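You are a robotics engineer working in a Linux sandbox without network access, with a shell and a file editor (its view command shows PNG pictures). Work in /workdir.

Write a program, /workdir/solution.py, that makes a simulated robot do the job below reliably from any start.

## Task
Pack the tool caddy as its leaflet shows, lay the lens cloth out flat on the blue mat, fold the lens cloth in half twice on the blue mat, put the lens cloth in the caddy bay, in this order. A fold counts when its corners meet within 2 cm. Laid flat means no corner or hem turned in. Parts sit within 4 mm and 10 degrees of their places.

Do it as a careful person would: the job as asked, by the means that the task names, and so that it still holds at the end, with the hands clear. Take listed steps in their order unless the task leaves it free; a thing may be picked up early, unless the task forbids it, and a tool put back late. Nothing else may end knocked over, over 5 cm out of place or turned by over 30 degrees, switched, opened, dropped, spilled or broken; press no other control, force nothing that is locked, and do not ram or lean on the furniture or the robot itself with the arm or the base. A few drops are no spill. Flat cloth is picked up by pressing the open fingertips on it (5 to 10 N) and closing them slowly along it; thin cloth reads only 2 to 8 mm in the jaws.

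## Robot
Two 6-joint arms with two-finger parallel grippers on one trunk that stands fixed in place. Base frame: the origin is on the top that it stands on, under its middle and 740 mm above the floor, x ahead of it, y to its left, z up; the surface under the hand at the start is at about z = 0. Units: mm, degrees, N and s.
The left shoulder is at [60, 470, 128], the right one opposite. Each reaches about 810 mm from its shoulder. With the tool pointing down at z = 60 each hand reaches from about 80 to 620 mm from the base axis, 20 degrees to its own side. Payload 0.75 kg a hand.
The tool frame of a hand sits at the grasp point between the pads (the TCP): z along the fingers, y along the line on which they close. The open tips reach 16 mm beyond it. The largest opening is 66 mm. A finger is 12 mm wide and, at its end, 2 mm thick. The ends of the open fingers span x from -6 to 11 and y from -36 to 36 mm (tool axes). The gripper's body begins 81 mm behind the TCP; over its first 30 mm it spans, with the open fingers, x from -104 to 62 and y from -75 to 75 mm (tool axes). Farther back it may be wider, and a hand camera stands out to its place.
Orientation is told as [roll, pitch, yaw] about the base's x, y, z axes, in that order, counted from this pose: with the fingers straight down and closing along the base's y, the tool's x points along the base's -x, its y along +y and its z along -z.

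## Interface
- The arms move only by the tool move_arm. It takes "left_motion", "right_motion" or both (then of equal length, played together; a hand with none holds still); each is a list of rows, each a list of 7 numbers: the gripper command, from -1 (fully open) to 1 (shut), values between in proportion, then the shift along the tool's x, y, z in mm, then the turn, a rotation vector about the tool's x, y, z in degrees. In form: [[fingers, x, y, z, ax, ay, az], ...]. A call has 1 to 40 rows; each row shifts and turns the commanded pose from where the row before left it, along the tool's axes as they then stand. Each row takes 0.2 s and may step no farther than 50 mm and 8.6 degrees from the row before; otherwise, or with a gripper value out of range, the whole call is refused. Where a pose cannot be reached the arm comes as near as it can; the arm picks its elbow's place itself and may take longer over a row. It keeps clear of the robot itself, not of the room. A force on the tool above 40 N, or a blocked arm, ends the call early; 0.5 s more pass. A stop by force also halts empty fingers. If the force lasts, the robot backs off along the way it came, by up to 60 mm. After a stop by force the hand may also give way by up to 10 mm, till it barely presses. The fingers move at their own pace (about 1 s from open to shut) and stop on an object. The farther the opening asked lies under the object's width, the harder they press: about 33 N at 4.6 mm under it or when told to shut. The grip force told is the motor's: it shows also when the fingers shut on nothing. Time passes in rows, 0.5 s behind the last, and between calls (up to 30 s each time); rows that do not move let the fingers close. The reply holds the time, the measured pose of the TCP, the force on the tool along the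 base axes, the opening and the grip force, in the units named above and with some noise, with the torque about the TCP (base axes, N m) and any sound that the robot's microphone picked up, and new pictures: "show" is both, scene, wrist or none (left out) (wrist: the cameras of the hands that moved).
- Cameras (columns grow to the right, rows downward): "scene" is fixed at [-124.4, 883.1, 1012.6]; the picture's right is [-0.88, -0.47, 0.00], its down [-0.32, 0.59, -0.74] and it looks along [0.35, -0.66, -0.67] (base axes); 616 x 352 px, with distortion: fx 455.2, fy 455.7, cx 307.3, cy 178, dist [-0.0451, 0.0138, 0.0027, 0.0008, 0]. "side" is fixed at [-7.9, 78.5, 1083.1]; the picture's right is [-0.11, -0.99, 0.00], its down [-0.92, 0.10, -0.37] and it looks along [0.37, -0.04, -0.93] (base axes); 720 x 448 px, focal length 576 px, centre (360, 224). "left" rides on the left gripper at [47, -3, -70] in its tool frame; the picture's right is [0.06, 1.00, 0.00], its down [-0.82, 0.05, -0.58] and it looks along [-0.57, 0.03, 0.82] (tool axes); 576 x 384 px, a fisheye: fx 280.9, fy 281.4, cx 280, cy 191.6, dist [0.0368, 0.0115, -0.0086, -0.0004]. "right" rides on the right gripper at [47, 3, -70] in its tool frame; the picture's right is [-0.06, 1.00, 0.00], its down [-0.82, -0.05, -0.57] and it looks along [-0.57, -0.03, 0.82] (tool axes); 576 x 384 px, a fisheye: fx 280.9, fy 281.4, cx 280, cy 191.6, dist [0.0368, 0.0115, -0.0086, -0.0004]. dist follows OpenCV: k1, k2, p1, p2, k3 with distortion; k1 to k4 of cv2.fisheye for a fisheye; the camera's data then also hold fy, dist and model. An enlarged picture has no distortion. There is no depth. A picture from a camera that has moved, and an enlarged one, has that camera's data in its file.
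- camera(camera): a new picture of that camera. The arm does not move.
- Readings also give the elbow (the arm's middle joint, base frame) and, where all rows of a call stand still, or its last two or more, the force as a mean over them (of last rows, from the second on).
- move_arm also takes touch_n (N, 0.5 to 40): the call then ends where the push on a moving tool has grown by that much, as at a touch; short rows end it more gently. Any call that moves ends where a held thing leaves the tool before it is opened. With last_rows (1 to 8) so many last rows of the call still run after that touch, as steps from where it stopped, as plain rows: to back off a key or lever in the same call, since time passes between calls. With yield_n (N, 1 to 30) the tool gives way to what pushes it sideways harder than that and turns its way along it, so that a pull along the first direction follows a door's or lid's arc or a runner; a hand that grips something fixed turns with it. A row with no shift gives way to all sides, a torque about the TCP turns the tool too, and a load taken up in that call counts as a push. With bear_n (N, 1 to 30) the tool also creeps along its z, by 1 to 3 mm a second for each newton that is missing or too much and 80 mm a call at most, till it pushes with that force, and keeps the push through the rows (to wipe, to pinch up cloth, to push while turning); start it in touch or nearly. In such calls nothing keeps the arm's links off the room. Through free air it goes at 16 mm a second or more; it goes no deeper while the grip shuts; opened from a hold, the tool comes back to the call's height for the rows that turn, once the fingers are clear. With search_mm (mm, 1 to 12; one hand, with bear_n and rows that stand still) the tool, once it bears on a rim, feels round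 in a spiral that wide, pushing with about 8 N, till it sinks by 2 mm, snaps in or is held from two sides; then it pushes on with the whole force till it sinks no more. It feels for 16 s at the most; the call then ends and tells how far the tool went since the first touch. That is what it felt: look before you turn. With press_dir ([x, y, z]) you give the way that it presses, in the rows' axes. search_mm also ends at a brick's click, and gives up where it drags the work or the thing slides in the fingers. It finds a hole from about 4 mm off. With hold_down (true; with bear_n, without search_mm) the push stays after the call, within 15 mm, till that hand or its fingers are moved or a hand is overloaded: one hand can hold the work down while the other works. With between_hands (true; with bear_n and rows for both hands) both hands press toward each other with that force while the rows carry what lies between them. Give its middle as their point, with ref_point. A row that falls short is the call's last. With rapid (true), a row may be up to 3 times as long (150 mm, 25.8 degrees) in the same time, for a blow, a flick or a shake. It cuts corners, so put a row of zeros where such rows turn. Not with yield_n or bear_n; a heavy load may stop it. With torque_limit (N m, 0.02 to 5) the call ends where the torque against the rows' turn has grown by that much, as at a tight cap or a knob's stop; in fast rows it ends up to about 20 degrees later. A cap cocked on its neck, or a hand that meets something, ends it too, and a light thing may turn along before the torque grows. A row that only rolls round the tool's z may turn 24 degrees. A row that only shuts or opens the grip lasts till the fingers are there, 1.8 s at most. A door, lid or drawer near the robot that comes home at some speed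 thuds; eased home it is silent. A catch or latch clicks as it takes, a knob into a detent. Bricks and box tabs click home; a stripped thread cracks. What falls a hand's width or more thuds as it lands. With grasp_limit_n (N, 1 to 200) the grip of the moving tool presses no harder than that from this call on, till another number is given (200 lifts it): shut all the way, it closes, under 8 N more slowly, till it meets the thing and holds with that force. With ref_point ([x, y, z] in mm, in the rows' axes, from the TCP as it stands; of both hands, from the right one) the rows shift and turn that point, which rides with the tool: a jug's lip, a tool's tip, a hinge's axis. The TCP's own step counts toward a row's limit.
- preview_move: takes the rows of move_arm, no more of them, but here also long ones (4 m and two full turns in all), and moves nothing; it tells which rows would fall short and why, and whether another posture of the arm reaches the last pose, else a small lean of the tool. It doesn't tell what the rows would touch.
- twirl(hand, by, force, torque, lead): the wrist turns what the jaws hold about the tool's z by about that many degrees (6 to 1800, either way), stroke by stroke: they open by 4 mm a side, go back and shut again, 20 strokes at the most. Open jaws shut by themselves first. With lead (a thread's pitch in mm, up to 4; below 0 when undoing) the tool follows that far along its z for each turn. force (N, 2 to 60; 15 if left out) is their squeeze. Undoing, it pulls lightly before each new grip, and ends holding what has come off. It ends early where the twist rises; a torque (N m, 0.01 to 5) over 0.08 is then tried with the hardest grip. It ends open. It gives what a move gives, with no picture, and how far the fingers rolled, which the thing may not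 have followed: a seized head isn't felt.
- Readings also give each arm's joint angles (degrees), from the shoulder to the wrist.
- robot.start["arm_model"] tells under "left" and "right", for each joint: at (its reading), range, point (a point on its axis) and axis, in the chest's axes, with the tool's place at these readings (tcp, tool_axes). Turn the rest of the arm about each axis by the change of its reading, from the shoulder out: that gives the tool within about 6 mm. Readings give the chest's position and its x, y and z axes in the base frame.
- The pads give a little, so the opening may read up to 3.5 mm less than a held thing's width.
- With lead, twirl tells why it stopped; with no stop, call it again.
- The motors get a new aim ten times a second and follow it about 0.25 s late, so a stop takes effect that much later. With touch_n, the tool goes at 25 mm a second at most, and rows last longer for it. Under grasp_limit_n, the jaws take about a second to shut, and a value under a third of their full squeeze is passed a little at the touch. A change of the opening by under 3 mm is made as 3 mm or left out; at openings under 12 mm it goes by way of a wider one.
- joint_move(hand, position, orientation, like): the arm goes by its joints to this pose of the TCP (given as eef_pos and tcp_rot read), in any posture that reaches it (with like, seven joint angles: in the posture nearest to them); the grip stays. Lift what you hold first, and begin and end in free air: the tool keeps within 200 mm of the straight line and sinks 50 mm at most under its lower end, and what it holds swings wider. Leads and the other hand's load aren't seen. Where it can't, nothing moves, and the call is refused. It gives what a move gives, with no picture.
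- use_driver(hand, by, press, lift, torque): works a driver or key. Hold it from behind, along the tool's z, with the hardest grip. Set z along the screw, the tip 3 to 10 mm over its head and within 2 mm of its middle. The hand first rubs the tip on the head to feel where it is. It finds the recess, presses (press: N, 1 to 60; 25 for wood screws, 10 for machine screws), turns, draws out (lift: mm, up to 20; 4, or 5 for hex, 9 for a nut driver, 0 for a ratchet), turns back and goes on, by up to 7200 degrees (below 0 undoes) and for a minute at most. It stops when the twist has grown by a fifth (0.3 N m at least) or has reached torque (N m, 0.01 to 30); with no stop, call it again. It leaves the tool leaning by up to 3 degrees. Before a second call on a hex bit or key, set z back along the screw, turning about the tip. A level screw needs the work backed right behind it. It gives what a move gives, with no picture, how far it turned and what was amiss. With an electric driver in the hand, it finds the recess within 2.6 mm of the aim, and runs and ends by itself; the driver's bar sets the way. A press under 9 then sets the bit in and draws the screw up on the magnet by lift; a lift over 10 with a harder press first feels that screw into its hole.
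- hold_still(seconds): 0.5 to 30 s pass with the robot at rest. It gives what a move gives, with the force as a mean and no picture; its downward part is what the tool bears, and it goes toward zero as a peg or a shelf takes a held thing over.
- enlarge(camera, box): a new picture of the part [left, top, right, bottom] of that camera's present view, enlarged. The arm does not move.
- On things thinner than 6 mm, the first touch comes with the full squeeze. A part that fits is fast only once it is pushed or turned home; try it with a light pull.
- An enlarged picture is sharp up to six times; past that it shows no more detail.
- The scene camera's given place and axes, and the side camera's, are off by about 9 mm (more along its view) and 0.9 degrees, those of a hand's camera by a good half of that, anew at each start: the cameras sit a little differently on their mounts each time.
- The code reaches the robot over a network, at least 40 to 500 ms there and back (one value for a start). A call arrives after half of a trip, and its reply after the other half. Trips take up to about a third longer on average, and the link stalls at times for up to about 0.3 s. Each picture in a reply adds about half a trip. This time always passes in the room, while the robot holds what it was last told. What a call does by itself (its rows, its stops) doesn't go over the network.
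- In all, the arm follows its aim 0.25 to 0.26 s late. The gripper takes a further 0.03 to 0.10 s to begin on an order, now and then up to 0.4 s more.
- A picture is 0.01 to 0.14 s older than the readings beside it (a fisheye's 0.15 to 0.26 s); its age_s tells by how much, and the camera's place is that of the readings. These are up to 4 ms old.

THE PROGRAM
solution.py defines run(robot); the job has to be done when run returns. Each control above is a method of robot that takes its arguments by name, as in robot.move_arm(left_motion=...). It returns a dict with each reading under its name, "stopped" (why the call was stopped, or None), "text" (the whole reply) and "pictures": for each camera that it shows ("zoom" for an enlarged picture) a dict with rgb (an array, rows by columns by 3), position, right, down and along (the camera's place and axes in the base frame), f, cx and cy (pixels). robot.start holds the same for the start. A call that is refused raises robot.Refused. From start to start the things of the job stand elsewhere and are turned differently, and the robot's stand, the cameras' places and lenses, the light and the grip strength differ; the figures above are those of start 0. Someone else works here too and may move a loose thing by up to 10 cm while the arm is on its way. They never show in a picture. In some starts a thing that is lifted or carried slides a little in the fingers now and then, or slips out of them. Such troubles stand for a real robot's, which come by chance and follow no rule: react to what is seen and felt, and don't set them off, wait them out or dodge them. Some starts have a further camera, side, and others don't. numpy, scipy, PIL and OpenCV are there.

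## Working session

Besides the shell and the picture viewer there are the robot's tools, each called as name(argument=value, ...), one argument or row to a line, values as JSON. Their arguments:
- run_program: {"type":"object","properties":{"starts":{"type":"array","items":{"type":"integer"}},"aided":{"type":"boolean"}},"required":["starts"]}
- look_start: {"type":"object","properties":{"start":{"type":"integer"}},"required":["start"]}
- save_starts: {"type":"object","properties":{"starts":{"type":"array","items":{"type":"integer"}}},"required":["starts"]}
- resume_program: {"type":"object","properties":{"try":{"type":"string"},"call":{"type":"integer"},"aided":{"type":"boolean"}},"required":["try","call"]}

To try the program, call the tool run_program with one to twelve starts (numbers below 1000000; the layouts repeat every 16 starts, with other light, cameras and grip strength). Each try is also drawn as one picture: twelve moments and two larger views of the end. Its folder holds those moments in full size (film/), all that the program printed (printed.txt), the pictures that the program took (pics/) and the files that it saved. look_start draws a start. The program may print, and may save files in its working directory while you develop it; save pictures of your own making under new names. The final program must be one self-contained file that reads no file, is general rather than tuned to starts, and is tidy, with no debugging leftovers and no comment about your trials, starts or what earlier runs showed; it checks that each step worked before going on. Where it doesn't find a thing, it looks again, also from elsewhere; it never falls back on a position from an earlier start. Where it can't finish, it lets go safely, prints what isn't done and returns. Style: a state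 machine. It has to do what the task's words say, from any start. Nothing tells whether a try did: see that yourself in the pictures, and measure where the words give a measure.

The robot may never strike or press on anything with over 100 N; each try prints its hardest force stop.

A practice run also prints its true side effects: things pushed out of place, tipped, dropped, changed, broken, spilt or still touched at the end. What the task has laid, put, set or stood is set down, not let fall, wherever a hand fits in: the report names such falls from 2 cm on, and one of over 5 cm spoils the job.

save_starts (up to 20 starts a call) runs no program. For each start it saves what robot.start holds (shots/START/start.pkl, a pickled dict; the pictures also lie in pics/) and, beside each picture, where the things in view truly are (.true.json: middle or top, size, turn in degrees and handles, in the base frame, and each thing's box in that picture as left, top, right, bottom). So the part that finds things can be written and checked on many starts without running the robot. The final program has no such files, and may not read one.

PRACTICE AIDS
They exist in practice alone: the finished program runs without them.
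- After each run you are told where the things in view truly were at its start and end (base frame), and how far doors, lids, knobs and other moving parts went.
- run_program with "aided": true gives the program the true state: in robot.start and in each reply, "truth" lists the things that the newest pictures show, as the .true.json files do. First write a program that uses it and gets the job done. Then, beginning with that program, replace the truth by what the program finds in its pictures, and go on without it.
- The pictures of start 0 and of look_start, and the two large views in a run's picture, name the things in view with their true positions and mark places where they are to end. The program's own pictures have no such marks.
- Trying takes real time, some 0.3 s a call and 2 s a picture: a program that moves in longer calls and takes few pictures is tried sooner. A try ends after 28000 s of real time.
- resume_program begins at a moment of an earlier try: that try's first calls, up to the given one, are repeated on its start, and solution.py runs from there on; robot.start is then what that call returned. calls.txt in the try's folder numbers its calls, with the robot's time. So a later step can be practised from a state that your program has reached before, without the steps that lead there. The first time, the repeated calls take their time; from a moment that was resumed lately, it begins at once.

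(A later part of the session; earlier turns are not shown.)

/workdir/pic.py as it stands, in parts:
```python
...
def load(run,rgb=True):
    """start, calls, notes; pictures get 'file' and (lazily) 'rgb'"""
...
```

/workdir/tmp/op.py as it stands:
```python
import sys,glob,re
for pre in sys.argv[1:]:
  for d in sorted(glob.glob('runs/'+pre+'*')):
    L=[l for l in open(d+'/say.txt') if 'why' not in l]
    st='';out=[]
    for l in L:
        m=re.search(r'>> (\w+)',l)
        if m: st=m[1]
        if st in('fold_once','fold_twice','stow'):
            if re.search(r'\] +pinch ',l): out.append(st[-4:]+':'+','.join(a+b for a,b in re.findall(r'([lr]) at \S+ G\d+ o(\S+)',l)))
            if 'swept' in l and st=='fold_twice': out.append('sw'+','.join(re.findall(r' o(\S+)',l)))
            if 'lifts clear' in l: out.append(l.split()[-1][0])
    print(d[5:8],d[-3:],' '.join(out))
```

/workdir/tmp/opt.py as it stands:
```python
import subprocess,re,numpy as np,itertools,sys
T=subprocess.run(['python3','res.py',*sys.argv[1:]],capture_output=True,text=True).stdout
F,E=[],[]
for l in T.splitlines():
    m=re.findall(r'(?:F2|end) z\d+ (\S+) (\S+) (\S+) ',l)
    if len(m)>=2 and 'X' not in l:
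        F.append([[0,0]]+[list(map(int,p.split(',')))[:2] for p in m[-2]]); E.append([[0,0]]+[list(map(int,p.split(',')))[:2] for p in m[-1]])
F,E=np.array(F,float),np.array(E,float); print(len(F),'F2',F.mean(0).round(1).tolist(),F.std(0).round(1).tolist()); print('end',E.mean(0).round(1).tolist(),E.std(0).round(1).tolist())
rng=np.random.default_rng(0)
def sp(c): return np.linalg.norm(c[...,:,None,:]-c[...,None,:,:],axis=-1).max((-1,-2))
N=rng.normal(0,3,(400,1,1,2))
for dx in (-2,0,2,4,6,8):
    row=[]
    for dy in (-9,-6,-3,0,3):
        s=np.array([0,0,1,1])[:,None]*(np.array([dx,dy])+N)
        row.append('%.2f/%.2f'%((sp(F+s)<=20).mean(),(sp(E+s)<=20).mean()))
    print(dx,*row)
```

```bash
cd /workdir; python3 res.py 057 | cut -c1-230; python3 tmp/op.py 057; python3 tmp/f1m.py 057 | grep -v '^ \[\|^\[\['; python3 tmp/opt.py 057; python3 tmp/st.py 057; python3 tmp/f2d.py 057 2>&1 | cut -c1-170
```

```text
53 0.98 n7,3 | F1 4,-1,3 4,4,13 | F2 z3 9,-10,6 4,7,17 -12,2,22 (24/29) | end z8 8,-16,16 0,-5,24 -19,0,25 (31/32)
54 0.98 F1 -1,0,12 -3,18,0 | F2 z3 9,4,7 7,20,10 11,-1,18 (21/22) | end z8 7,1,11 11,19,14 6,-2,24 (21/23)
55 0.98 F1 5,4,15 1,-10,7 | F1 4,4,15 2,-10,7 | F2 z3 -1,4,5 18,9,10 23,10,14 (25/27) | end z9 1,3,10 25,1,22 25,6,17 (25/28)
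56 0.99 n-22,-39 | n-22,-39 | F1 3,-3,8 6,1,2 | F2 z7 2,-2,11 1,-2,12 -13,-8,10 (16/16) | end z15 0,-7,18 -1,-10,17 -14,-10,16 (17/17)
57 0.98 n3,58 | F1 5,4,3 1,1,11 | F2 z3 0,1,7 -2,4,13 -8,3,20 (8/19) | end z8 2,-6,15 -3,-4,19 -14,1,27 (17/23)
58 None [233] FAILED a part for the caddy cannot be found | [238] FAILED the cloth's hem is out of reach
59 1.00 F1 4,-2,11 6,-4,9 | F2 z3 4,-1,8 -1,3,7 -12,3,19 (16/20) | end z8 0,-7,11 -2,-6,12 -13,-3,23 (13/20)
60 0.99 n1,28 | F1 8,2,15 2,-5,3 | X | F1 8,1,13 -10,11,8 | F2 z3 -6,7,5 1,1,18 -2,7,19 (9/17) | end z8 -6,9,10 -1,2,25 0,13,25 (13/21)
61 0.97 F1 12,-2,11 4,5,7 | F1 13,-3,11 4,7,5 | F2 z3 1,-1,4 11,1,16 -5,-7,27 (17/25) | end z8 3,-4,10 12,-3,22 -10,-9,32 (22/27)
62 0.98 F1 5,-3,10 1,-1,6 | X | F1 6,-4,10 4,13,15 | F2 z7 -1,2,10 -2,6,12 -5,-10,19 (16/17) | end z13 -3,-4,15 -1,0,16 2,-16,23 (16/18)
63 1.00 F1 7,-4,9 2,-5,10 | F2 z3 -7,-6,4 4,-4,10 -2,-7,18 (11/16) | end z9 -10,-4,9 4,-7,16 0,-6,23 (14/17)
64 1.00 F1 4,6,11 5,2,11 | F1 4,5,10 14,-1,1 | F2 z4 7,8,13 2,5,16 -18,2,13 (25/25) | end z9 4,9,17 -2,3,18 -27,6,18 (31/31)
057 153 once:r2.2,l2.2 sw2.9,2.2 wice:l2.8,r2.0 T stow:r2.0
057 154 once:l1.9,r1.5 sw2.7,2.3 wice:l2.3,r2.3 T stow:r7.2
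057 155 once:r2.2,l2.2 sw6.6,4.0 wice:l2.2,r3.6 T stow:r2.4
057 156 once:l2.2,r2.0 sw2.7,2.4 wice:l2.6,r2.4 T stow:r2.6
057 157 once:r1.4,l1.9 sw2.9,1.9 wice:l2.9,r1.9 T stow:r1.9
057 158 
057 159 once:r1.7,l1.7 sw2.2,2.2 wice:l2.2,r2.2 T stow:r2.2
057 160 once:r1.8,l1.6 sw7.8,2.9 sw7.3 wice:l7.3,r2.9 F sw4.2,2.6 wice:l2.1,r2.6 T stow:r3.1
057 161 once:l2.0,r2.4 sw4.4,2.4 wice:l2.0,r2.0 sw3.4,3.4 wice:l2.4,r2.7 T stow:r2.0
057 162 once:l1.5,r1.9 sw3.0,3.0 wice:l3.0,r1.5 F sw3.4,3.4 wice:l3.4,r2.7 T stow:r3.4
057 163 once:r6.1,l2.3 sw3.4,2.3 wice:l3.4,r2.3 T stow:r2.7
057 164 once:r1.6,l2.0 sw4.6,3.6 wice:l1.8,r2.2 sw3.4,2.4 wice:l1.8,r2.4 T stow:r1.8
153 dg  14 | near   4  -1 z 3 far   4   4 z13 | F2 c3-c0  -9 -10 in-out -16   5 top-bot   8   9 ['1,-5,0']
154 dg   8 | near  -1   0 z12 far  -3  18 z 0 | F2 c3-c0  -9   4 in-out   4  21 top-bot  -4   7 ['0,13,0']
155 dg -18 | near   4   4 z15 far   2 -10 z 7 | F2 c3-c0   1   4 in-out   5  -1 top-bot -21   7 ['9,0,0', '0,-3,0']
156 dg   2 | near   3  -3 z 8 far   6   1 z 2 | F2 c3-c0  -2  -2 in-out -14   6 top-bot   7  -4 ['8,-3,0']
157 dg   8 | near   5   4 z 3 far   1   1 z11 | F2 c3-c0   0   1 in-out  -6   1 top-bot   5   3 ['0,7,0']
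159 dg   6 | near   4  -2 z11 far   6  -4 z 9 | F2 c3-c0  -4  -1 in-out -11   0 top-bot   8   3 ['4,-8,0']
160 dg  -9 | near   8   1 z13 far -10  11 z 8 | F2 c3-c0   6   7 in-out  -3  -6 top-bot  -2   0 ['0,-3,0', '0,-6,0']
161 dg  14 | near  13  -3 z11 far   4   7 z 5 | F2 c3-c0  -1  -1 in-out -16   8 top-bot  -2  -2 ['-2,0,0', '7,-10,0']
162 dg   3 | near   6  -4 z10 far   4  13 z15 | F2 c3-c0   1   2 in-out  -3  16 top-bot   3  -3 ['0,0,0', '0,0,0']
163 dg   4 | near   7  -4 z 9 far   2  -5 z10 | F2 c3-c0   7  -6 in-out  -6   3 top-bot  -4  -2 ['3,-4,0']
164 dg   1 | near   4   5 z10 far  14  -1 z 1 | F2 c3-c0  -7   8 in-out -20   3 top-bot  11   0 ['0,5,0', '0,-13,0']
[ 3.3  5.2 -0.3  9.5  2.7  3.2  7.4 -1.5  0.5 -7.8  5.1  0.8  1.7]
[9.4 3.3 3.2 3.6 5.7 8.  4.7 5.2 5.1 7.9 7.3 8.8 4.6]
skew = 7.3 + 0.58 dg + -1.46 s res 7.1
skew [1.98 0.44] 8.4
s [3.64 0.09] 3.0
F2skew [2.28 0.68] 6.6
mean e [1.2  0.08] 3.9
F2 mean e [2.7  0.04] 4.3
9 F2 [[0.0, 0.0], [2.7, -0.3], [4.9, 4.8], [-4.0, -0.3]] [[0.0, 0.0], [4.9, 5.1], [6.0, 6.6], [12.4, 5.7]]
end [[0.0, 0.0], [1.7, -3.4], [4.9, -1.3], [-7.3, -1.9]] [[0.0, 0.0], [4.9, 6.7], [8.9, 8.1], [14.6, 5.5]]
-2 0.42/0.23 0.47/0.29 0.49/0.33 0.49/0.34 0.48/0.34
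0 0.46/0.26 0.52/0.33 0.54/0.38 0.54/0.39 0.52/0.38
2 0.52/0.28 0.57/0.35 0.58/0.39 0.56/0.41 0.55/0.40
4 0.55/0.28 0.60/0.34 0.60/0.39 0.58/0.41 0.55/0.40
6 0.54/0.28 0.59/0.34 0.60/0.37 0.57/0.39 0.53/0.38
8 0.51/0.29 0.55/0.34 0.57/0.36 0.54/0.36 0.49/0.36
57 53 o2.0 2.0 len 122 F2   9,-10   4,  7 -12,  2 | pinch c0   0   0, -2  -4, -4  -3, -3 | drag  -1, -4   0, -8  -4,  1 | rel   0,  0   0,  0   0,  0
57 54 o7.2 2.7 len 124 F2   9,  4   7, 20  11, -1 | pinch c0   0   3, -1   4,  0   8, -1 | drag  -4, -2   0, -2 -12, -1 | rel  -1,  0   0,  1  -1,  1
57 55 o2.4 2.4 len 132 F2  -1,  4  18,  9  23, 10 | pinch c0   2   3, -1   2,  0   2,  0 | drag  -1,  0   5, -8  -1, -4 | rel   0,  0   0,  0   1,  0
57 56 o2.6 2.6 len 118 F2   2, -2   1, -2 -13, -8 | pinch c0   0  -1, -3   0, -4   1, -2 | drag  -1, -2  -2, -5  -2,  0 | rel   0,  0   0,  1   0,  0
57 57 o1.9 1.7 len 124 F2   0,  1  -2,  4  -8,  3 | pinch c0  -3   1, -3  -2, -2  -1, -3 | drag   2, -5   1, -6  -6,  1 | rel  -1,  1   0,  0   1,  0
57 59 o2.2 2.2 len 121 F2   4, -1  -1,  3 -12,  3 | pinch c0   0  -1, -2   1, -3   4, -2 | drag  -3, -4  -2, -6  -3, -3 | rel   0,  0   0,  0  -2, -1
57 60 o3.1 2.9 len 127 F2  -6,  7   1,  1  -2,  7 | pinch c0  -1   4, -1   5,  0   7,  3 | drag  -4,  3  -7,  1  -3,  3 | rel   0,  0   0,  0  -2,  0
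57 61 o2.0 2.0 len 130 F2   1, -1  11,  1  -5, -7 | pinch c0   0   3,  0   4, -1   5,  1 | drag  -1, -3  -3, -3 -11, -3 | rel   0,  0   0,  0   1,  0
57 62 o3.4 3.8 len 126 F2  -1,  2  -2,  6  -5,-10 | pinch c0   1   1,  0   3, -1   3,  0 | drag  -3, -6  -2, -5   6, -7 | rel   0,  0   0,  0  -2,  1
57 63 o2.7 3.0 len 122 F2  -7, -6   4, -4  -2, -7 | pinch c0   0   0, -1   3,  1   6,  2 | drag  -3,  3  -3, -4  -2, -2 | rel   0,  0   0,  0  -2,  1
57 64 o1.8 2.0 len 126 F2   7,  8   2,  5 -18,  2 | pinch c0   0   3,  1   3,  0  -1,  4 | drag  -6,  0  -7, -2  -8,  0 | rel   0,  0   0,  0   0,  0
53 o2.7 tip -23,-45 | land -35, -2,32 -39, -8,18 | rel  -1,  1,24 -13, -5,25 | end   5,  2,17 -11, -3,22 | c0 c3 1,-5 14,-14 50
54 o2.3 tip -23,-44 | land -19,  6,42 -32,-12,22 | rel   7, 15,17  -1,-14,24 | end   8, 17,10  12, -4,18 | c0 c3 1,-3 9,1 50
55 o2.2 tip -21,-40 | land -33,-11,20 -36,-14,28 | rel  13,  4,15  19,  5,14 | end  19,  6,10  24,  7,14 | c0 c3 1,-3 4,-3 50
56 o2.6 tip -25,-49 | land -29,-10,40 -35,-16,26 | rel   1, -4,15 -10,-11,13 | end   1, -3,12 -13, -9,10 | c0 c3 0,-1 5,0 50
57 o2.6 tip -26,-47 | land -24, -6,37 -52,-17,21 | rel  -2,  1,17  -8, -3,25 | end  -2,  1,13  -8,  0,20 | c0 c3 0,-3 5,-6 50
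Traceback (most recent call last):
  File "/workdir/tmp/f2d.py", line 8, in <module>
    i=[i for i,l in enumerate(L) if '>> fold_twice' in l][-1]; f=[j for j,l in enumerate(L) if '>> fold_once' in l][-1]
      ~~~~~~~~~~~~~~~~~~~~~~~~~~~~~~~~~~~~~~~~~~~~~~~~~~~^^^^
IndexError: list index out of range
```

```bash
cd /workdir && grep -v why runs/057_start158/say.txt | grep -n -i -E "battery|FAILED|survey" | cut -c1-200 | head -70; grep -v why runs/057_start158/say.txt | wc -l
```

```text
5:[30] survey None  t=121 cpu=4.5
93:[99] choose right battery at [ 576.3 -497.3   -0.3] yaw 54 lean 0 open 42 t=287 cpu=0.1
95:[100] approach right battery at [ 577.  -498.9    0.1] yaw 53 lean 0 open 42 t=292 cpu=0.2
97:[102] take right battery  t=297 cpu=0.1
98:[102] feel right battery  t=297 cpu=0.0
100:[103] carry right battery  t=301 cpu=0.1
101:[103] set_down right battery  t=301 cpu=0.0
103:[107] release right battery  t=310 cpu=0.1
104:[107] lost right battery  t=310 cpu=0.0
105:[107] choose right battery  t=310 cpu=0.0
120:[121] survey None  t=375 cpu=7.0
121:[121] choose right battery at [ 513.7 -350.4   -0.1] yaw 40 lean 12 open 42 t=375 cpu=0.4
123:[122] approach right battery  t=381 cpu=0.6
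124:[122] choose right battery  t=381 cpu=0.0
139:[136] survey None  t=446 cpu=6.6
154:[150] survey None  t=513 cpu=7.2
155:[150] choose right battery at [ 514.1 -350.5   -0. ] yaw 46 lean 6 open 42 t=513 cpu=0.7
157:[151] approach right battery at [ 518.8 -359.1    0.3] yaw 48 lean 6 open 42 t=520 cpu=0.9
159:[154] take right battery  t=528 cpu=0.1
160:[156] back_off right battery  t=532 cpu=0.0
161:[156] choose right battery at [ 519.8 -357.6    0.4] yaw -131 lean 0 open 38 t=532 cpu=0.4
163:[157] approach right battery  t=540 cpu=0.7
164:[157] choose right battery  t=540 cpu=0.0
179:[171] survey None  t=610 cpu=7.5
180:[171] choose right battery at [ 537.6 -348.9   -0. ] yaw 68 lean 6 open 42 t=610 cpu=0.3
182:[172] approach right battery  t=616 cpu=0.7
183:[172] choose right battery  t=616 cpu=0.0
198:[186] survey None  t=684 cpu=8.0
199:[186] choose right battery at [ 538.6 -347.9    0.4] yaw 10 lean 0 open 42 t=684 cpu=0.0
201:[187] approach right battery at [ 543.  -347.     0.1] yaw -94 lean 0 open 42 t=689 cpu=0.6
202:[187] start_afresh right battery  t=689 cpu=0.0
217:[201] survey None  t=757 cpu=9.1
218:[201] choose right battery at [ 633.2 -444.3   -0.2] yaw 97 lean 0 open 42 t=757 cpu=0.1
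220:[202] approach right battery at [ 632.  -444.4    0.5] yaw 97 lean 0 open 42 t=764 cpu=0.5
222:[207] take right battery  t=775 cpu=0.1
223:[207] feel right battery  t=775 cpu=0.0
226:[208] carry right battery  t=781 cpu=0.2
230:[212] align right battery off [-0.4  0.2 15.4] F [ 0.2  1.  -1.6] t=789 cpu=0.1
231:[213] insert right battery off [-0.5  0.4  7.2] F [0.68 0.82 1.58] t=790 cpu=0.0
232:[214] sink right battery off [-0.7  0.4 -0.1] F [0.64 0.64 1.8 ] t=792 cpu=0.0
234:[217] release right battery  t=798 cpu=0.1
235:[217] choose left battery at [ 537.5 -349.     0.1] yaw 66 lean 6 open 42 t=798 cpu=0.2
237:[218] approach left battery  t=802 cpu=0.6
238:[218] choose left battery  t=802 cpu=0.0
253:[232] survey None  t=868 cpu=6.1
254:[232] choose left battery at [ 538.7 -348.7   -0.1] yaw 69 lean 0 open 42 t=868 cpu=0.1
256:[233] approach left battery  t=875 cpu=0.7
257:[233] choose left battery  t=875 cpu=0.0
258:[233] FAILED a part for the caddy cannot be found
264:[238] FAILED the cloth's hem is out of reach
264
```

```bash
cd /workdir && sed -n '/^\[99\] choose right battery/,/^\[108\]/p' runs/057_start158/say.txt | cut -c1-220 | head -40; grep -v why runs/057_start158/say.txt | sed -n '120,123p;155,163p' | cut -c1-200; sed -n '99,108p' runs/057_start158/calls.txt | cut -c1-200
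```

```text
[99] choose right battery at [ 576.3 -497.3   -0.3] yaw 54 lean 0 open 42 t=287 cpu=0.1
[100]     seen True 0.96 0.97 0.93 0.93 0.79
[100] approach right battery at [ 577.  -498.9    0.1] yaw 53 lean 0 open 42 t=292 cpu=0.2
[101]     settle True [-0.3 -0.1 -0.5] [-0.1  0.2  0.4]
[102] take right battery  t=297 cpu=0.1
[102] feel right battery  t=297 cpu=0.0
[103]   call move_arm stopped: stopped in row 12 (right hand): the held thing left the tool; the commanded pose is now th
[103] carry right battery  t=301 cpu=0.1
[103] set_down right battery  t=301 cpu=0.0
[107]     caddy (234, 0.97, array([ 0.6, -0.5, -0.3, -0. , -0. ,  0.1])) bias [-0.1  0.   0.2]
[107] release right battery  t=310 cpu=0.1
[107] lost right battery  t=310 cpu=0.0
[107] choose right battery  t=310 cpu=0.0
[108]     seen False 0.00 0.97 0.93 0.93 0.79
[121] survey None  t=375 cpu=7.0
[121] choose right battery at [ 513.7 -350.4   -0.1] yaw 40 lean 12 open 42 t=375 cpu=0.4
[122]     seen False 0.00 0.97 0.96 0.95 0.88
[122] approach right battery  t=381 cpu=0.6
[150] choose right battery at [ 514.1 -350.5   -0. ] yaw 46 lean 6 open 42 t=513 cpu=0.7
[151]     seen True 0.65 0.97 0.96 0.96 0.88
[151] approach right battery at [ 518.8 -359.1    0.3] yaw 48 lean 6 open 42 t=520 cpu=0.9
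[153]     settle True [-1.1 -0.7  0.3] [-0.  -0.1 -0.3]
[154] take right battery  t=528 cpu=0.1
[156] back_off right battery  t=532 cpu=0.0
[156] choose right battery at [ 519.8 -357.6    0.4] yaw -131 lean 0 open 38 t=532 cpu=0.4
[157]     seen False 0.00 0.99 0.96 0.96 0.88
[157] approach right battery  t=540 cpu=0.7
99 287.3 s move_arm
100 292.7 s move_arm
101 295.6 s move_arm
102 297.9 s move_arm
103 301.7 s move_arm
104 303.7 s move_arm
105 305.8 s move_arm
106 306.7 s joint_move
107 310.2 s move_arm
108 314.1 s move_arm
```

```bash
cd /workdir && cat src/g_packing.py
```

```text
# ---------------------------------------------------------------- packing

# The leaflet's steps 2 to 4, each as (kind of part, pocket).
LEAFLET_STEPS = (
    (("black spool", "black spool"), ("red spool", "red spool"), ("tip cleaner", "tip cleaner"),
     ("solder spool", "solder spool")),
    (("flux bottle", "flux bottle"), ("battery", "right battery"), ("battery", "left battery"),
     ("multimeter", "multimeter")),
    (("tip pack", "tip pack"), ("solder pump", "solder pump")),
)
POCKET_DEPTH = FOAM_TOP - POCKET_FLOOR
PADS = frame((3.4, 0, 8))


@dataclass(eq=False)
class Part:
    shape: Shape
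    pocket: str
    pose: np.ndarray = None     # None while it is not known where the part is
    score: float = 0.0
    packed: bool = False
    aside: np.ndarray = field(default_factory=lambda: np.zeros(3))      # of its pocket's middle, where it goes in best

    @property
    def body(self):
        return self.shape.hull.placed(self.pose)

    def forget(self):
        self.pose, self.score = None, 0.0

    def seats(self):
        """The poses in the caddy's axes in which the part sits as the leaflet shows."""
        return [upright(*POCKETS[self.pocket].middle, yaw - 90, POCKET_FLOOR)
                for yaw in np.arange(0, 360, self.shape.period or 20)]


@dataclass
class Grasp:
    in_hand: np.ndarray         # the part's pose in the tool's axes
    width: float
    opening: float = 0.0        # of the fingers as they come down
    seat: np.ndarray = None
    edges: tuple = ()           # as the hand's camera saw them when the fingers had shut
    entries: int = 0            # how often the part has been brought over its pocket with it

    def tool(self, pose):
        return pose @ inverse(self.in_hand)

    @property
    def shortfall(self):
        """How far above the pocket's floor the part still is when the fingertips reach the foam."""
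        corners = grid((TIP_FAR[0], TIP_NEAR[0]), (0,), (TIP[2],))
        return max(0.0, POCKET_DEPTH + 0.8 - apply(inverse(self.in_hand), corners)[:, 2].min())

    def play(self, *spread):
        """Covariance in the part's axes, from its freedom between the pads in the tool's axes."""
        moves = np.array([step_between(self.in_hand, PADS @ step(0.01 * axis) @ inverse(PADS) @ self.in_hand) / 0.01
                          for axis in np.diag(spread)])
        return moves.T @ moves


def crowding(gap):
    """Cost of passing something that closely."""
    return np.inf if gap < 0.5 else 0.3 * max(0.0, 8 - gap) ** 2


def grasps(shape, lean):
    """The ways of holding a part from above with the fingers leaning so."""
    for yaw in np.arange(0, 360, 90 if shape.period else 15):
        width = shape.size[1 if yaw % 180 == 0 else 0]
        if width < WIDEST - 10:
            point = about_z(yaw) @ (7 * np.sin(np.radians(lean)), 0, shape.grip_height)
            yield Grasp(inverse(fingers_at(point, yaw, lean)), width)


class Packing(Stage):
    """The states that put the parts into their pockets, one after the other, with the right hand."""

    SURVEY = (((150, -250), 70, -25), ((310, -350), 25, -20), ((330, -540), -15, -20), ((520, -540), -10, -10),
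              ((660, -470), 0, 0), ((500, -360), 15, -10), ((560, -330), 40, -10), ((620, -600), -30, 0),
              ((640, -420), -40, 5), ((420, -450), -60, -15), ((420, -260), 80, -15), ((230, -330), -20, -20),
              ((90, -200), 110, -20), ((220, -600), -60, -25))
    SURE, LIKELY = 0.75, 0.6
    TAPS = np.vstack([np.zeros(3), ring(1.4, 0, 5), ring(2.6, 0, 8)])

    def __init__(self, place, then):
        super().__init__(place)
        self.arm, self.then = place.right, then
        self.parts = [Part(SHAPES[kind], pocket) for parts in LEAFLET_STEPS for kind, pocket in parts]
        self.part = self.grasp = None
        self.proud = 0.0
        self.bias = np.eye(4)
        self.spurned = []           # tool poses that did not get a part picked up
        self.cleared = []           # places on the table from which parts were taken

    # ------------------------------------------------------------ what is where

    @property
    def loose(self):
        return [part for part in self.parts if not part.packed]

    @property
    def filled(self):
        return [part.pocket for part in self.parts if part.packed]

    def bodies(self, but=None):
        return [part.body for part in self.parts if part.pose is not None and part is not but]

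    @property
    def fixed(self):
        return self.place.furniture + [CADDY.placed(self.place.caddy)]

    def confirm(self, picture, part):
        """Checks a loose part against a picture, and forgets its place if it is plainly not there."""
        search = Search(picture, part.shape, self.fixed + self.bodies(part))
        if search.marks(part.pose)[1] < 0.75:
            return False
        found = search.fit(levelled(part.pose), ON_TABLE, reaches=(8, 5, 3, 2, 2))
        if found.score < self.SURE:
            found = max(found, search.near(levelled(part.pose)), key=lambda sighting: sighting.score)
        score = found.score if found.in_view > 0.4 else 0.0     # else the fit has slid onto another part
        if score > self.LIKELY:
            part.pose, part.score = found.pose, max(part.score, score)
        elif score < 0.35 or part is self.part:
            part.forget()
        return score > self.LIKELY

    def discover(self, picture):
        """Looks in a picture for the parts whose place is not sure."""
        low, high = (-40, self.place.right_edge), (770, self.place.right_edge + 570)
        known_twins = {part.shape: [twin.body for twin in self.loose if twin.shape is part.shape and twin.score > self.SURE]
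                       for part in self.loose if part.score < self.SURE}
        sightings = [(found, shape) for shape, twins in known_twins.items()
                     for found in Search(picture, shape, self.fixed + twins).anywhere(low, high)
                     if found.score > self.LIKELY and found.in_view > 0.7]
        for found, shape in sorted(sightings, key=lambda entry: -entry[0].score):
            middle = apply(found.pose, [shape.middle])
            rivals = [part for part in self.loose if part.pose is not None and part.body.distance(middle)[0] < 6]
            part = min((part for part in self.loose if part.shape is shape), key=lambda part: (part not in rivals, part.score))
            if all(other.score < found.score for other in rivals + [part]):
                for other in rivals:
                    other.forget()
                part.pose, part.score = found.pose, found.score

    def observe(self, picture):
        """Brings the loose parts up to date. Tells whether the one in work was seen in its place."""
        seen = [part for part in self.loose if part.pose is not None and self.confirm(picture, part)]
        self.discover(picture)
        return self.part in seen

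    def see_caddy(self, picture, pose):
        """Fits the caddy, with the part in work at a pose, and notes how far off the tool was reckoned."""
        solids = self.bodies(self.part) + [self.part.shape.hull.placed(pose)]
        fit = self.place.locator.caddy(picture, self.filled, solids, least=25)
        self.bias = picture.tool @ inverse(self.arm.pose)
        for part in self.parts:
            if part.packed:
                part.pose = self.place.caddy @ part.seats()[0]
        return fit

    def see_held(self, picture):
        """Measures how far the part has slid in the fingers. Tells whether it is still held, and upright."""
        grasp = self.grasp
        expected = picture.tool @ grasp.in_hand
        self.see_caddy(picture, expected)
        expected = picture.tool @ grasp.in_hand
        swing = 3.0 if self.part.shape.size[0] > WIDEST else 0.5
        spread = grasp.play(0.7, 0.2, 0.5, 0.2, swing, 0.3) + np.diag([0, 0, 8.0, 0, 0, 0]) ** 2
        fits = [fit_edges(picture, lambda eye: grasp.edges, expected, spread, raised(expected, -slide),
                          (8, 6, 4, 3, 3), Search(picture, self.part.shape).masked) for slide in (0, 3, 6, 9, 13, 18)]
        fit = max(fits, key=lambda fit: fit.share - 0.04 * np.sqrt(abs(fit.change[2])))
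        if fit.share > 0.7 and (fit.change[2] < -1.0 or abs(fit.change[2]) > 2.5 or tilt_of(step(fit.change)) > 2.5):
            grasp.in_hand = inverse(picture.tool) @ fit.pose
        return self.holds and fit.share > 0.6

    def see_swung(self, picture):
        """Finds a part that has turned between the pads."""
        grasp, search = self.grasp, Search(picture, self.part.shape)
        poses = [picture.tool @ PADS @ frame(rotation=about_y(angle)) @ frame((0, 0, slide)) @ inverse(PADS) @ grasp.in_hand
                 for angle in span(48, 12) for slide in (0, 5, 10, 15)]
        fits = [search.fit(pose, grasp.play(2.0, 0.3, 3.0, 0.3, 6.0, 0.5), reaches=(10, 6, 4, 3)) for pose in poses]
        pivot = apply(inverse(grasp.in_hand), PADS[:3, 3])
        best = max(fits, key=lambda found: found.score - apart(apply(found.pose, pivot), apply(picture.tool, PADS[:3, 3])) / 120)
        grasp.in_hand = inverse(picture.tool) @ best.pose

    @property
    def holds(self):
        return -5 < self.arm.opening - self.grasp.width < 3

    # ------------------------------------------------------------ planning

    def room_for(self, tool, opening, fixed, bodies):
        return min(hand_gap(raised(tool, height), opening, fixed, bodies) for height in (0, 25))

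    def best_opening(self, tool, width, fixed, bodies):
        """Cost and width of the opening that best passes between the part and its neighbours."""
        best = (np.inf, width + 16.0)
        for spare in (8, 6, 4):
            if crowding(spare) < best[0]:
                gap = self.room_for(tool, width + 2 * spare, fixed, bodies)
                best = min(best, (crowding(spare) + crowding(gap), width + 2.0 * spare))
        return best

    def best_seat(self, grasp, twist):
        """Cost and pose of the easiest way to seat the part with a grasp."""
        fixed, bodies = self.place.furniture, self.bodies(self.part)
        best = (np.inf, None)
        for seat in self.part.seats():
            tool = raised(grasp.tool(self.place.caddy @ seat), grasp.shortfall)
            if self.arm.at_ease(tool) and self.arm.reaches(raised(tool, 70)) and abs(self.arm.twist(tool)) < 160:
                gap = self.room_for(tool, grasp.width + 7, fixed, bodies)
                cost = crowding(gap + 2) + 0.01 * abs(self.arm.twist(tool)) + 0.01 * abs(self.arm.twist(tool) - twist)
                best = min(best, (cost, seat), key=lambda entry: entry[0])
        return best

    def plan(self):
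        """The easiest grasp that picks the part up where it is and also seats it."""
        fixed, bodies = self.fixed, self.bodies(self.part)
        best = (np.inf, None)
        for lean in sorted(span(36, 6), key=abs):
            picks = []
            for grasp in grasps(self.part.shape, lean):
                tool = grasp.tool(self.part.pose)
                twist = self.arm.twist(tool)
                cost = abs(lean) / 5 + 0.005 * abs(twist) + 0.02 * min(abs(twist - self.arm.joints[5]), 60)
                cost += max(0.0, 15 - self.arm.foot_gap(tool, grasp.width + 16)) / 2
                cost += 5 * sum(np.linalg.norm(step_between(tool, other)) < 28 for other in self.spurned)
                if cost < best[0] and self.arm.at_ease(tool) and abs(twist) < 160:
                    tightness, grasp.opening = self.best_opening(tool, grasp.width, fixed, bodies)
                    picks.append((cost + tightness, grasp, twist))
            for cost, grasp, twist in sorted(picks, key=lambda entry: entry[0])[:4]:
                if cost < best[0]:
                    seating, grasp.seat = self.best_seat(grasp, twist)
                    best = min(best, (cost + seating, grasp), key=lambda entry: entry[0])
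        return best[1] or self.fetching_grasp()

    def fetching_grasp(self):
        """A grasp that cannot seat the part, but with which it can be stood in a better place."""
        best = (np.inf, None)
        for lean in sorted(span(54, 6), key=abs):
            for grasp in grasps(self.part.shape, lean) if abs(lean) / 5 < best[0] else ():
                tool = grasp.tool(self.part.pose)
                if self.arm.at_ease(tool) and abs(self.arm.twist(tool)) < 160 and apply(tool, HAND_POINTS)[:, 2].min() > 6:
                    tightness, grasp.opening = self.best_opening(tool, grasp.width, self.fixed, self.bodies(self.part))
                    best = min(best, (tightness + abs(lean) / 5, grasp), key=lambda entry: entry[0])
        return best[1]

    def viewpoint(self):
        """Tool pose a little behind and above the grasp, clear of the part's neighbours."""
        shape, tool = self.part.shape, self.grasp.tool(self.part.pose)
        tops = [body.corners[:, 2].max() + 12 for body in self.bodies() if body.distance(tool[None, :3, 3])[0] < 80]
        height = max(shape.size[2] + 30, *tops) - shape.grip_height
        poses = (self.arm.eased(moved(tool, height * UP + tool[:3, 0] * (1, 1, 0) * back))
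                 for back in (8 + shape.size[0] / 6, 0))
        return max(poses, key=lambda pose: min(10, hand_gap(pose, WIDEST, self.place.furniture)))

    def carrying_path(self, goal):
        """A low way to above the goal that rises over whatever the hand or the part, even if it slid, might touch."""
        arm, in_hand, fixed, bodies = self.arm, self.grasp.in_hand, self.fixed, self.bodies(self.part)

        def clear(tool):
            points = apply(tool @ in_hand, self.part.shape.hull.points)
            return (clearance(points, fixed) > 13 and clearance(points - 8 * UP, bodies) > 13
                    and hand_gap(tool, self.grasp.width, fixed, bodies) > 10)

        def rises(route):
            return np.array([next((rise for rise in range(0, 70, 10) if clear(arm.eased(raised(tool, rise)))), 70)
                             for tool in route])

        ends = [raised(end, 45 - (end @ in_hand)[2, 3]) for end in (arm.pose, goal)]
        best = None
        for route in arm.routes(*ends, 26):
            route = ends[:1] + route
            needed = rises(route)
            if best is None or needed.max() < best[0].max() - 20:
                best = needed, route
            if best[0].max() < 50:
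                break
        needed, route = best
        steps_away = np.abs(np.subtract.outer(*[np.arange(len(route))] * 2))
        heights = (needed - 15 * np.maximum(0, steps_away - 1)).max(1)
        route = [arm.eased(raised(tool, height)) for tool, height in zip(route, heights)]
        return arm.through([raised(arm.pose, 12), route[0], route[0]], 15) + route[1:]

    def over_pocket(self, height):
        """Tool pose that holds the part in line with its pocket, that high above the floor."""
        return inverse(self.bias) @ self.grasp.tool(raised(self.aim, height))

    @property
    def aim(self):
        """Where the part is meant to come down."""
        ahead = self.part.shape.taper * min(4, 1 + 2 * self.tries[self.part.pocket, "regrip"])
        return moved(self.place.caddy @ self.grasp.seat @ frame((ahead, 0, 0)), self.part.aside)

    @property
    def hover(self):
        return POCKET_DEPTH + 4 + (self.grasp.shortfall > 3)

    @property
    def offset(self):
        """The held part's place with regard to its aim."""
        return (self.bias @ self.arm.pose @ self.grasp.in_hand - self.aim)[:3, 3]

    # ------------------------------------------------------------ states

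    def survey(self):
        self.attempt("survey", 8, "a part for the caddy cannot be found")
        self.part = None
        self.arm.set_opening(WIDEST)
        for (x, y), yaw, ahead in self.SURVEY:
            self.observe(self.place.view(self.arm, gaze((x, y, 0), 330, yaw, ahead)))
            if all(part.score > self.SURE for part in self.loose):
                break
        return self.choose if all(part.pose is not None for part in self.loose) else self.survey

    def start_afresh(self):
        for part in self.loose:
            part.forget()
        return self.survey

    def choose(self):
        if not self.loose:
            return self.then
        if any(part.pose is None for part in self.loose):
            return self.survey
        self.part = self.loose[0]
        self.attempt(self.part.pocket, 8, f"the {self.part.pocket} could not be packed")
        self.grasp = self.plan()
        if self.grasp is None:      # seen from afar, a part may only seem to be out of reach
            self.part.pose = moved(self.part.pose, 10 * unit((self.arm.shoulder - self.part.pose[:3, 3]) * (1, 1, 0)))
            return self.choose
        return self.approach

    def approach(self):
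        """Looks at the part from close above."""
        tool = self.grasp.tool(self.part.pose)
        self.arm.set_opening(max(self.grasp.opening, 50))
        self.place.travel(self.arm, self.viewpoint(), look=True)
        if not self.observe(self.place.look(self.arm)) or any(part.pose is None for part in self.loose):
            return self.choose if self.tries[self.part.pocket] % 3 else self.start_afresh
        self.grasp = self.plan()
        if self.grasp is None or np.linalg.norm(step_between(tool, self.grasp.tool(self.part.pose))) > 25:
            return self.choose
        return self.take

    def take(self):
        """Brings the fingers down round the part, checks that it is between them, and shuts them."""
        place, arm, part, grasp = self.place, self.arm, self.part, self.grasp
        tool = grasp.tool(part.pose)
        arm.set_opening(grasp.opening)
        over = arm.eased(raised(tool, part.shape.size[2] - part.shape.grip_height + 12))
        if not place.move(arm, arm.eased(raised(tool, arm.pose[2, 3] - tool[2, 3])), over, over, tool, pace=12, look=True):
            return self.back_off
        found = Search(place.look(arm), part.shape).fit(part.pose, ON_TABLE / 4, reaches=(14, 10, 6, 4, 3, 3))
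        if found.score < 0.5:
            return self.back_off
        part.pose = found.pose
        place.settle(arm, grasp.tool(part.pose), across=1.5, along=1.5, angle=2.0, tries=2)
        grasp.in_hand = inverse(arm.pose) @ part.pose
        grasp.in_hand[1, 3] = 0
        place.grip([arm], 0, look=True)
        self.cleared.append(part.pose[:2, 3])
        crosswise = sum(part.shape.size[:2]) - grasp.width
        if part.shape.period and abs(arm.opening + 1 - crosswise) < 1.8:
            part.pose = part.pose @ upright(0, 0, 90)
            return self.back_off
        return self.feel if self.holds else self.back_off

    def feel(self):
        """Measures how the part sits between the shut fingers."""
        grasp, picture = self.grasp, self.place.look(self.arm)
        search = Search(picture, self.part.shape)
        found = search.fit(picture.tool @ grasp.in_hand, grasp.play(1.5, 0.8, 1.0, 0.6, 1.0, 1.2),
                           reaches=(12, 8, 6, 4, 3, 3))
        if found.score > 0.5:
            grasp.in_hand = inverse(picture.tool) @ found.pose
        grasp.edges = search.trace(picture.tool @ grasp.in_hand)
        if grasp.seat is None:
            self.cleared.append(self.cleared[-1] + 90 * unit(self.arm.shoulder[:2] - self.cleared[-1]))
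            return self.set_down
        return self.carry

    def back_off(self):
        """Opens the fingers and lifts them clear."""
        self.spurned.append(self.grasp.tool(self.part.pose))
        self.place.grip([self.arm], self.grasp.opening, 1)
        self.place.move(self.arm, self.arm.eased(raised(self.arm.pose, 70)), pace=15)
        return self.choose

    def carry(self):
        place, arm = self.place, self.arm
        self.bias = np.eye(4)
        goal = self.over_pocket(0)
        place.follow({arm: self.carrying_path(moved(goal, -20 * goal[:3, 0]))}, look=True)
        return self.align if self.holds and self.see_held(place.look(arm)) else self.set_down

    def set_down(self):
        """Stands a part that cannot be seated as it is held on the table again, to take it anew."""
        place, arm, part, grasp = self.place, self.arm, self.part, self.grasp
        if not self.holds:
            return self.release
        place.move(arm, arm.eased(raised(arm.pose, max(0.0, 57 - (arm.pose @ grasp.in_hand)[2, 3]))), pace=12, look=True)
        self.see_swung(place.look(arm))
        fixed, bodies, opening = self.fixed, self.bodies(part), grasp.width + 12

        def cost(pose):
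            tool = grasp.tool(pose)
            if not arm.at_ease(tool) or abs(arm.twist(tool)) > 160 or apply(tool, HAND_POINTS)[:, 2].min() < 0:
                return np.inf
            gaps = self.room_for(tool, opening, fixed, bodies), clearance(part.shape.hull.placed(pose).points, fixed + bodies)
            return crowding(min(gaps) / 3) + abs(apart(pose[:3, 3], arm.shoulder) - 380) / 50 + abs(arm.twist(tool)) / 60

        pose = min((upright(*spot, yaw) for spot in self.cleared for yaw in range(0, 360, 30)), key=cost)
        tool = grasp.tool(pose)
        place.follow({arm: self.carrying_path(tool)})
        place.move(arm, raised(tool, 14), pace=12)
        place.move(arm, raised(tool, -10), pace=4, free=False, touch_n=7)
        place.grip([arm], opening)
        place.move(arm, arm.eased(raised(tool, 80)), pace=12)
        part.pose = pose
        return self.choose

    def align(self):
        """Holds the part just over its pocket."""
        place, arm = self.place, self.arm
        self.grasp.entries += 1
        if self.grasp.entries > 3:
            return self.set_down
        place.move(arm, self.over_pocket(max(self.hover, self.offset[2])), self.over_pocket(self.hover),
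                   pace=10, look=True)
        for _ in range(3):
            if not self.holds or not self.see_held(place.look(arm)):
                return self.set_down
            far_off = np.hypot(*self.offset[:2]) > 2
            place.settle(arm, self.over_pocket(self.hover), across=0.5, along=1.5, angle=0.5, tries=3)
            if not far_off:
                break
        return self.insert

    def insert(self):
        """Lowers the part into its pocket. Where it meets the foam, it is tried again a little aside."""
        place, arm = self.place, self.arm
        entry = POCKET_DEPTH - np.clip(8 / arm.stiffness, 3.5, 5.5)
        place.move(arm, self.over_pocket(entry), pace=3, free=False)
        for aside in self.TAPS:
            if not self.holds:
                return self.release
            if self.offset[2] < POCKET_DEPTH - 2:
                return self.sink
            over = moved(self.over_pocket(self.hover), aside)
            place.move(arm, raised(arm.pose, self.hover - self.offset[2]), over, over, over,
                       moved(self.over_pocket(entry), aside), pace=3, free=False)
            if not aside.any() and self.has_slid():
                break
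        return self.withdraw

    def has_slid(self):
        before = self.grasp.in_hand
        self.see_held(self.place.look(self.arm))
        return self.grasp.in_hand is not before

    def sink(self):
        """Lowers the part until it stands on the pocket's floor, or the fingertips reach the foam."""
        place, arm, grasp = self.place, self.arm, self.grasp
        unguided = self.aim[:3, 0] * bool(self.part.shape.taper)
        for beyond in (-0.5, 2.0):
            shift = (grasp.shortfall - beyond - self.offset[2]) * UP - (self.offset @ unguided) * unguided
            place.move(arm, moved(arm.pose, shift), pace=3, free=False)
            if not self.holds or self.offset[2] < grasp.shortfall + 2.3:
                return self.release
        self.has_slid()
        allowed = 2.3 if grasp.entries < 2 else 5.0
        return self.release if self.offset[2] < grasp.shortfall + allowed else self.withdraw

    def withdraw(self):
        """Lifts a part that is caught. If it has tipped, it is next aimed toward the end that went in."""
        tipped = (self.bias @ self.arm.pose @ self.grasp.in_hand)[:3, 2] * (1, 1, 0)
        if np.linalg.norm(tipped) > 0.06:
            self.part.aside = np.clip(self.part.aside + 1.8 * unit(tipped), -3, 3)
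        self.place.move(self.arm, raised(self.arm.pose, self.hover + 3 - self.offset[2]), pace=4, free=False)
        return self.align

    def release(self):
        """Lets the part go, and looks from above whether it is in its pocket."""
        place, arm, part, grasp = self.place, self.arm, self.part, self.grasp
        felt_home, arrived = self.holds and self.offset[2] < 2.3, np.hypot(*self.offset[:2]) < 15
        place.grip([arm], grasp.width + 7, 2)
        clear = raised(arm.pose, part.shape.size[2] - part.shape.grip_height + 15)
        place.move(arm, arm.eased(clear), pace=12, free=False)
        arm.set_opening(WIDEST)
        over = self.over_pocket(0)
        back = moved(over, over[:3, 0] * (1, 1, 0) * 30)
        place.move(arm, arm.eased(raised(clear, max(0, 115 - clear[2, 3]))), arm.eased(raised(back, 135 - back[2, 3])),
                   look=True)
        picture = place.look(arm)
        place.calibration.loosen("caddy", (1.0, 1.0, 0.3))
        self.see_caddy(picture, place.caddy @ grasp.seat)
        part.pose = place.caddy @ grasp.seat
        like_foam = part.shape.colour == "dark"
        if not arrived or not (felt_home and like_foam or Search(picture, part.shape, self.bodies(part)).seated(part.pose)):
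            return self.lost
        part.packed = felt_home
        return self.choose if felt_home else self.press_home

    def press_home(self):
        """Feels with the fingertips how high the part's top is, and rubs it home if it stands proud."""
        place, arm, part, grasp = self.place, self.arm, self.part, self.grasp
        width = max(8.0, grasp.width - 14)
        arm.set_opening(width)
        tool = grasp.tool(part.pose)
        tips = apply(tool, np.array([TIP_NEAR, TIP_FAR] * 2) * (1, 0, 1) + grid((0,), (-width / 2, width / 2), (0, 0)))
        top = POCKET_FLOOR + part.shape.top(apply(inverse(part.pose), tips))
        touch = inverse(self.bias) @ raised(tool, top - tips[:, 2].min())
        press = raised(touch, -np.clip(5 / arm.stiffness, 1.5, 4.0))
        place.move(arm, raised(touch, arm.pose[2, 3] - touch[2, 3]), raised(touch, 12), pace=15)
        place.move(arm, raised(press, 1), pace=3, free=False)
        for x, y in ((5, 0), (9, 0), (0, 0), (-5, 0), (0, 2.5), (0, -2.5), (5, 0), (0, 0)):
            if arm.pose[2, 3] - touch[2, 3] > 2.0:
                place.move(arm, moved(press, part.pose[:3, :3] @ (x, y, 0)), pace=2.5, free=False)
        self.proud = arm.pose[2, 3] - touch[2, 3]
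        part.packed = self.proud < 3.0
        place.move(arm, raised(touch, 25), pace=10, free=False)
        return self.choose if part.packed else self.regrip

    def regrip(self):
        """Takes a part that stands proud in its pocket out again."""
        place, arm, grasp = self.place, self.arm, self.grasp
        tool = self.over_pocket(max(grasp.shortfall, min(self.proud, POCKET_DEPTH)))
        self.tries[self.part.pocket, "regrip"] += 1
        place.grip([arm], grasp.width + 8, 1)
        place.move(arm, raised(tool, 15), tool, pace=6, free=False)
        place.grip([arm], 0)
        if not self.holds:
            return self.release
        grasp.in_hand = inverse(self.bias @ arm.pose) @ raised(self.part.pose, self.proud)
        place.move(arm, raised(arm.pose, 25), pace=6, free=False, look=True)
        return self.feel

    def lost(self):
        self.part.forget()
        return self.choose
```

```bash
cd /workdir && python3 res.py 045 046 047 048 049 2>/dev/null | grep -E "F2 [^|]*\| n" | sed -E 's/^([0-9]+).*F1 [^|]*\| (F2.*)/\1 \2/' | cut -c1-330; cat > tmp/mz.py <<'E'
import sys,glob,re,pickle,numpy as np,pic
from scipy.spatial import cKDTree
d=sorted(glob.glob('runs/057_start155'))[0]
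import os; print(os.listdir(d)); r=pic.load(d[5:]); print(type(r),len(r),[type(x) for x in r])
E
PYTHONPATH=.:$PYTHONPATH python3 tmp/mz.py; grep -n "def note" -A4 dev/log.py; grep -n "def load" -A8 pic.py; sed -n '/def edge/,/def /p;/def corner/,/def /p' src/h_outline.py
```

```text
['film', 'say.txt', 'calls.txt', 'solution.py', 'printed.txt', 'pics', 'log.pkl', 'film.png']
<class 'tuple'> 3 [<class 'dict'>, <class 'list'>, <class 'list'>]
17:    def note(self,*a): self.notes.append((len(self.calls),)+a)
18-    def save(self):
19-        pickle.dump((dict(self.start),self.calls,self.notes),open('log.pkl','wb'))
20-def snapshot(body):
21-    return dict(room=(body.right_edge,), cal=body.calibration.__dict__, arms={a.side:(a.aim,a.grip,a.friction.__dict__) for a in (body.left,body.right)})
2:def load(run,rgb=True):
3-    """start, calls, notes; pictures get 'file' and (lazily) 'rgb'"""
4-    d=run if os.path.isdir(run) else 'runs/'+run
5-    st,calls,notes=pickle.load(open(d+'/log.pkl','rb'))
6-    files={}
7-    for f in sorted(glob.glob(d+'/pics/*.png'),key=lambda f:int(os.path.basename(f).split('_')[0])):
8-        n,cam=os.path.basename(f)[:-4].split('_',1); files.setdefault(cam,[]).append(f)
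9-    need={}
10-    for c in calls:
    def edge(self, start, way):
        """Where the outline is left on the way out from a point."""
        line = start + np.arange(0, 300, 0.5)[:, None] * way
        return line[(self.depth(line) < 0).argmax()]

    def inside(self, point, depth):
    def corner(self, way, side, near=None):
        """The corner from which the cloth spreads along the heading way and to one side of it."""
        points = self.points
        if near is not None:
            points = points[np.linalg.norm(points - near, axis=1) < 60]
        if len(points) < 20:
            return None
        tip = points[(points @ about_z(way + 45 * side)[:, 0]).argmin()]
        to_middle = upright(CLOTH / 2, side * CLOTH / 2)
        square, _ = best_rectangle(points[np.linalg.norm(points - tip, axis=1) < 50], np.full(2, CLOTH / 2), 0.0,
                                   [upright(*tip[:2], way + turned, self.height) @ to_middle for turned in (0, -25, 25)])
        pose = square @ inverse(to_middle)
        return Corner(pose, side, max(0.0, -float(self.depth(pose[:3, 3]))))

    def matches(self, later, near):
```

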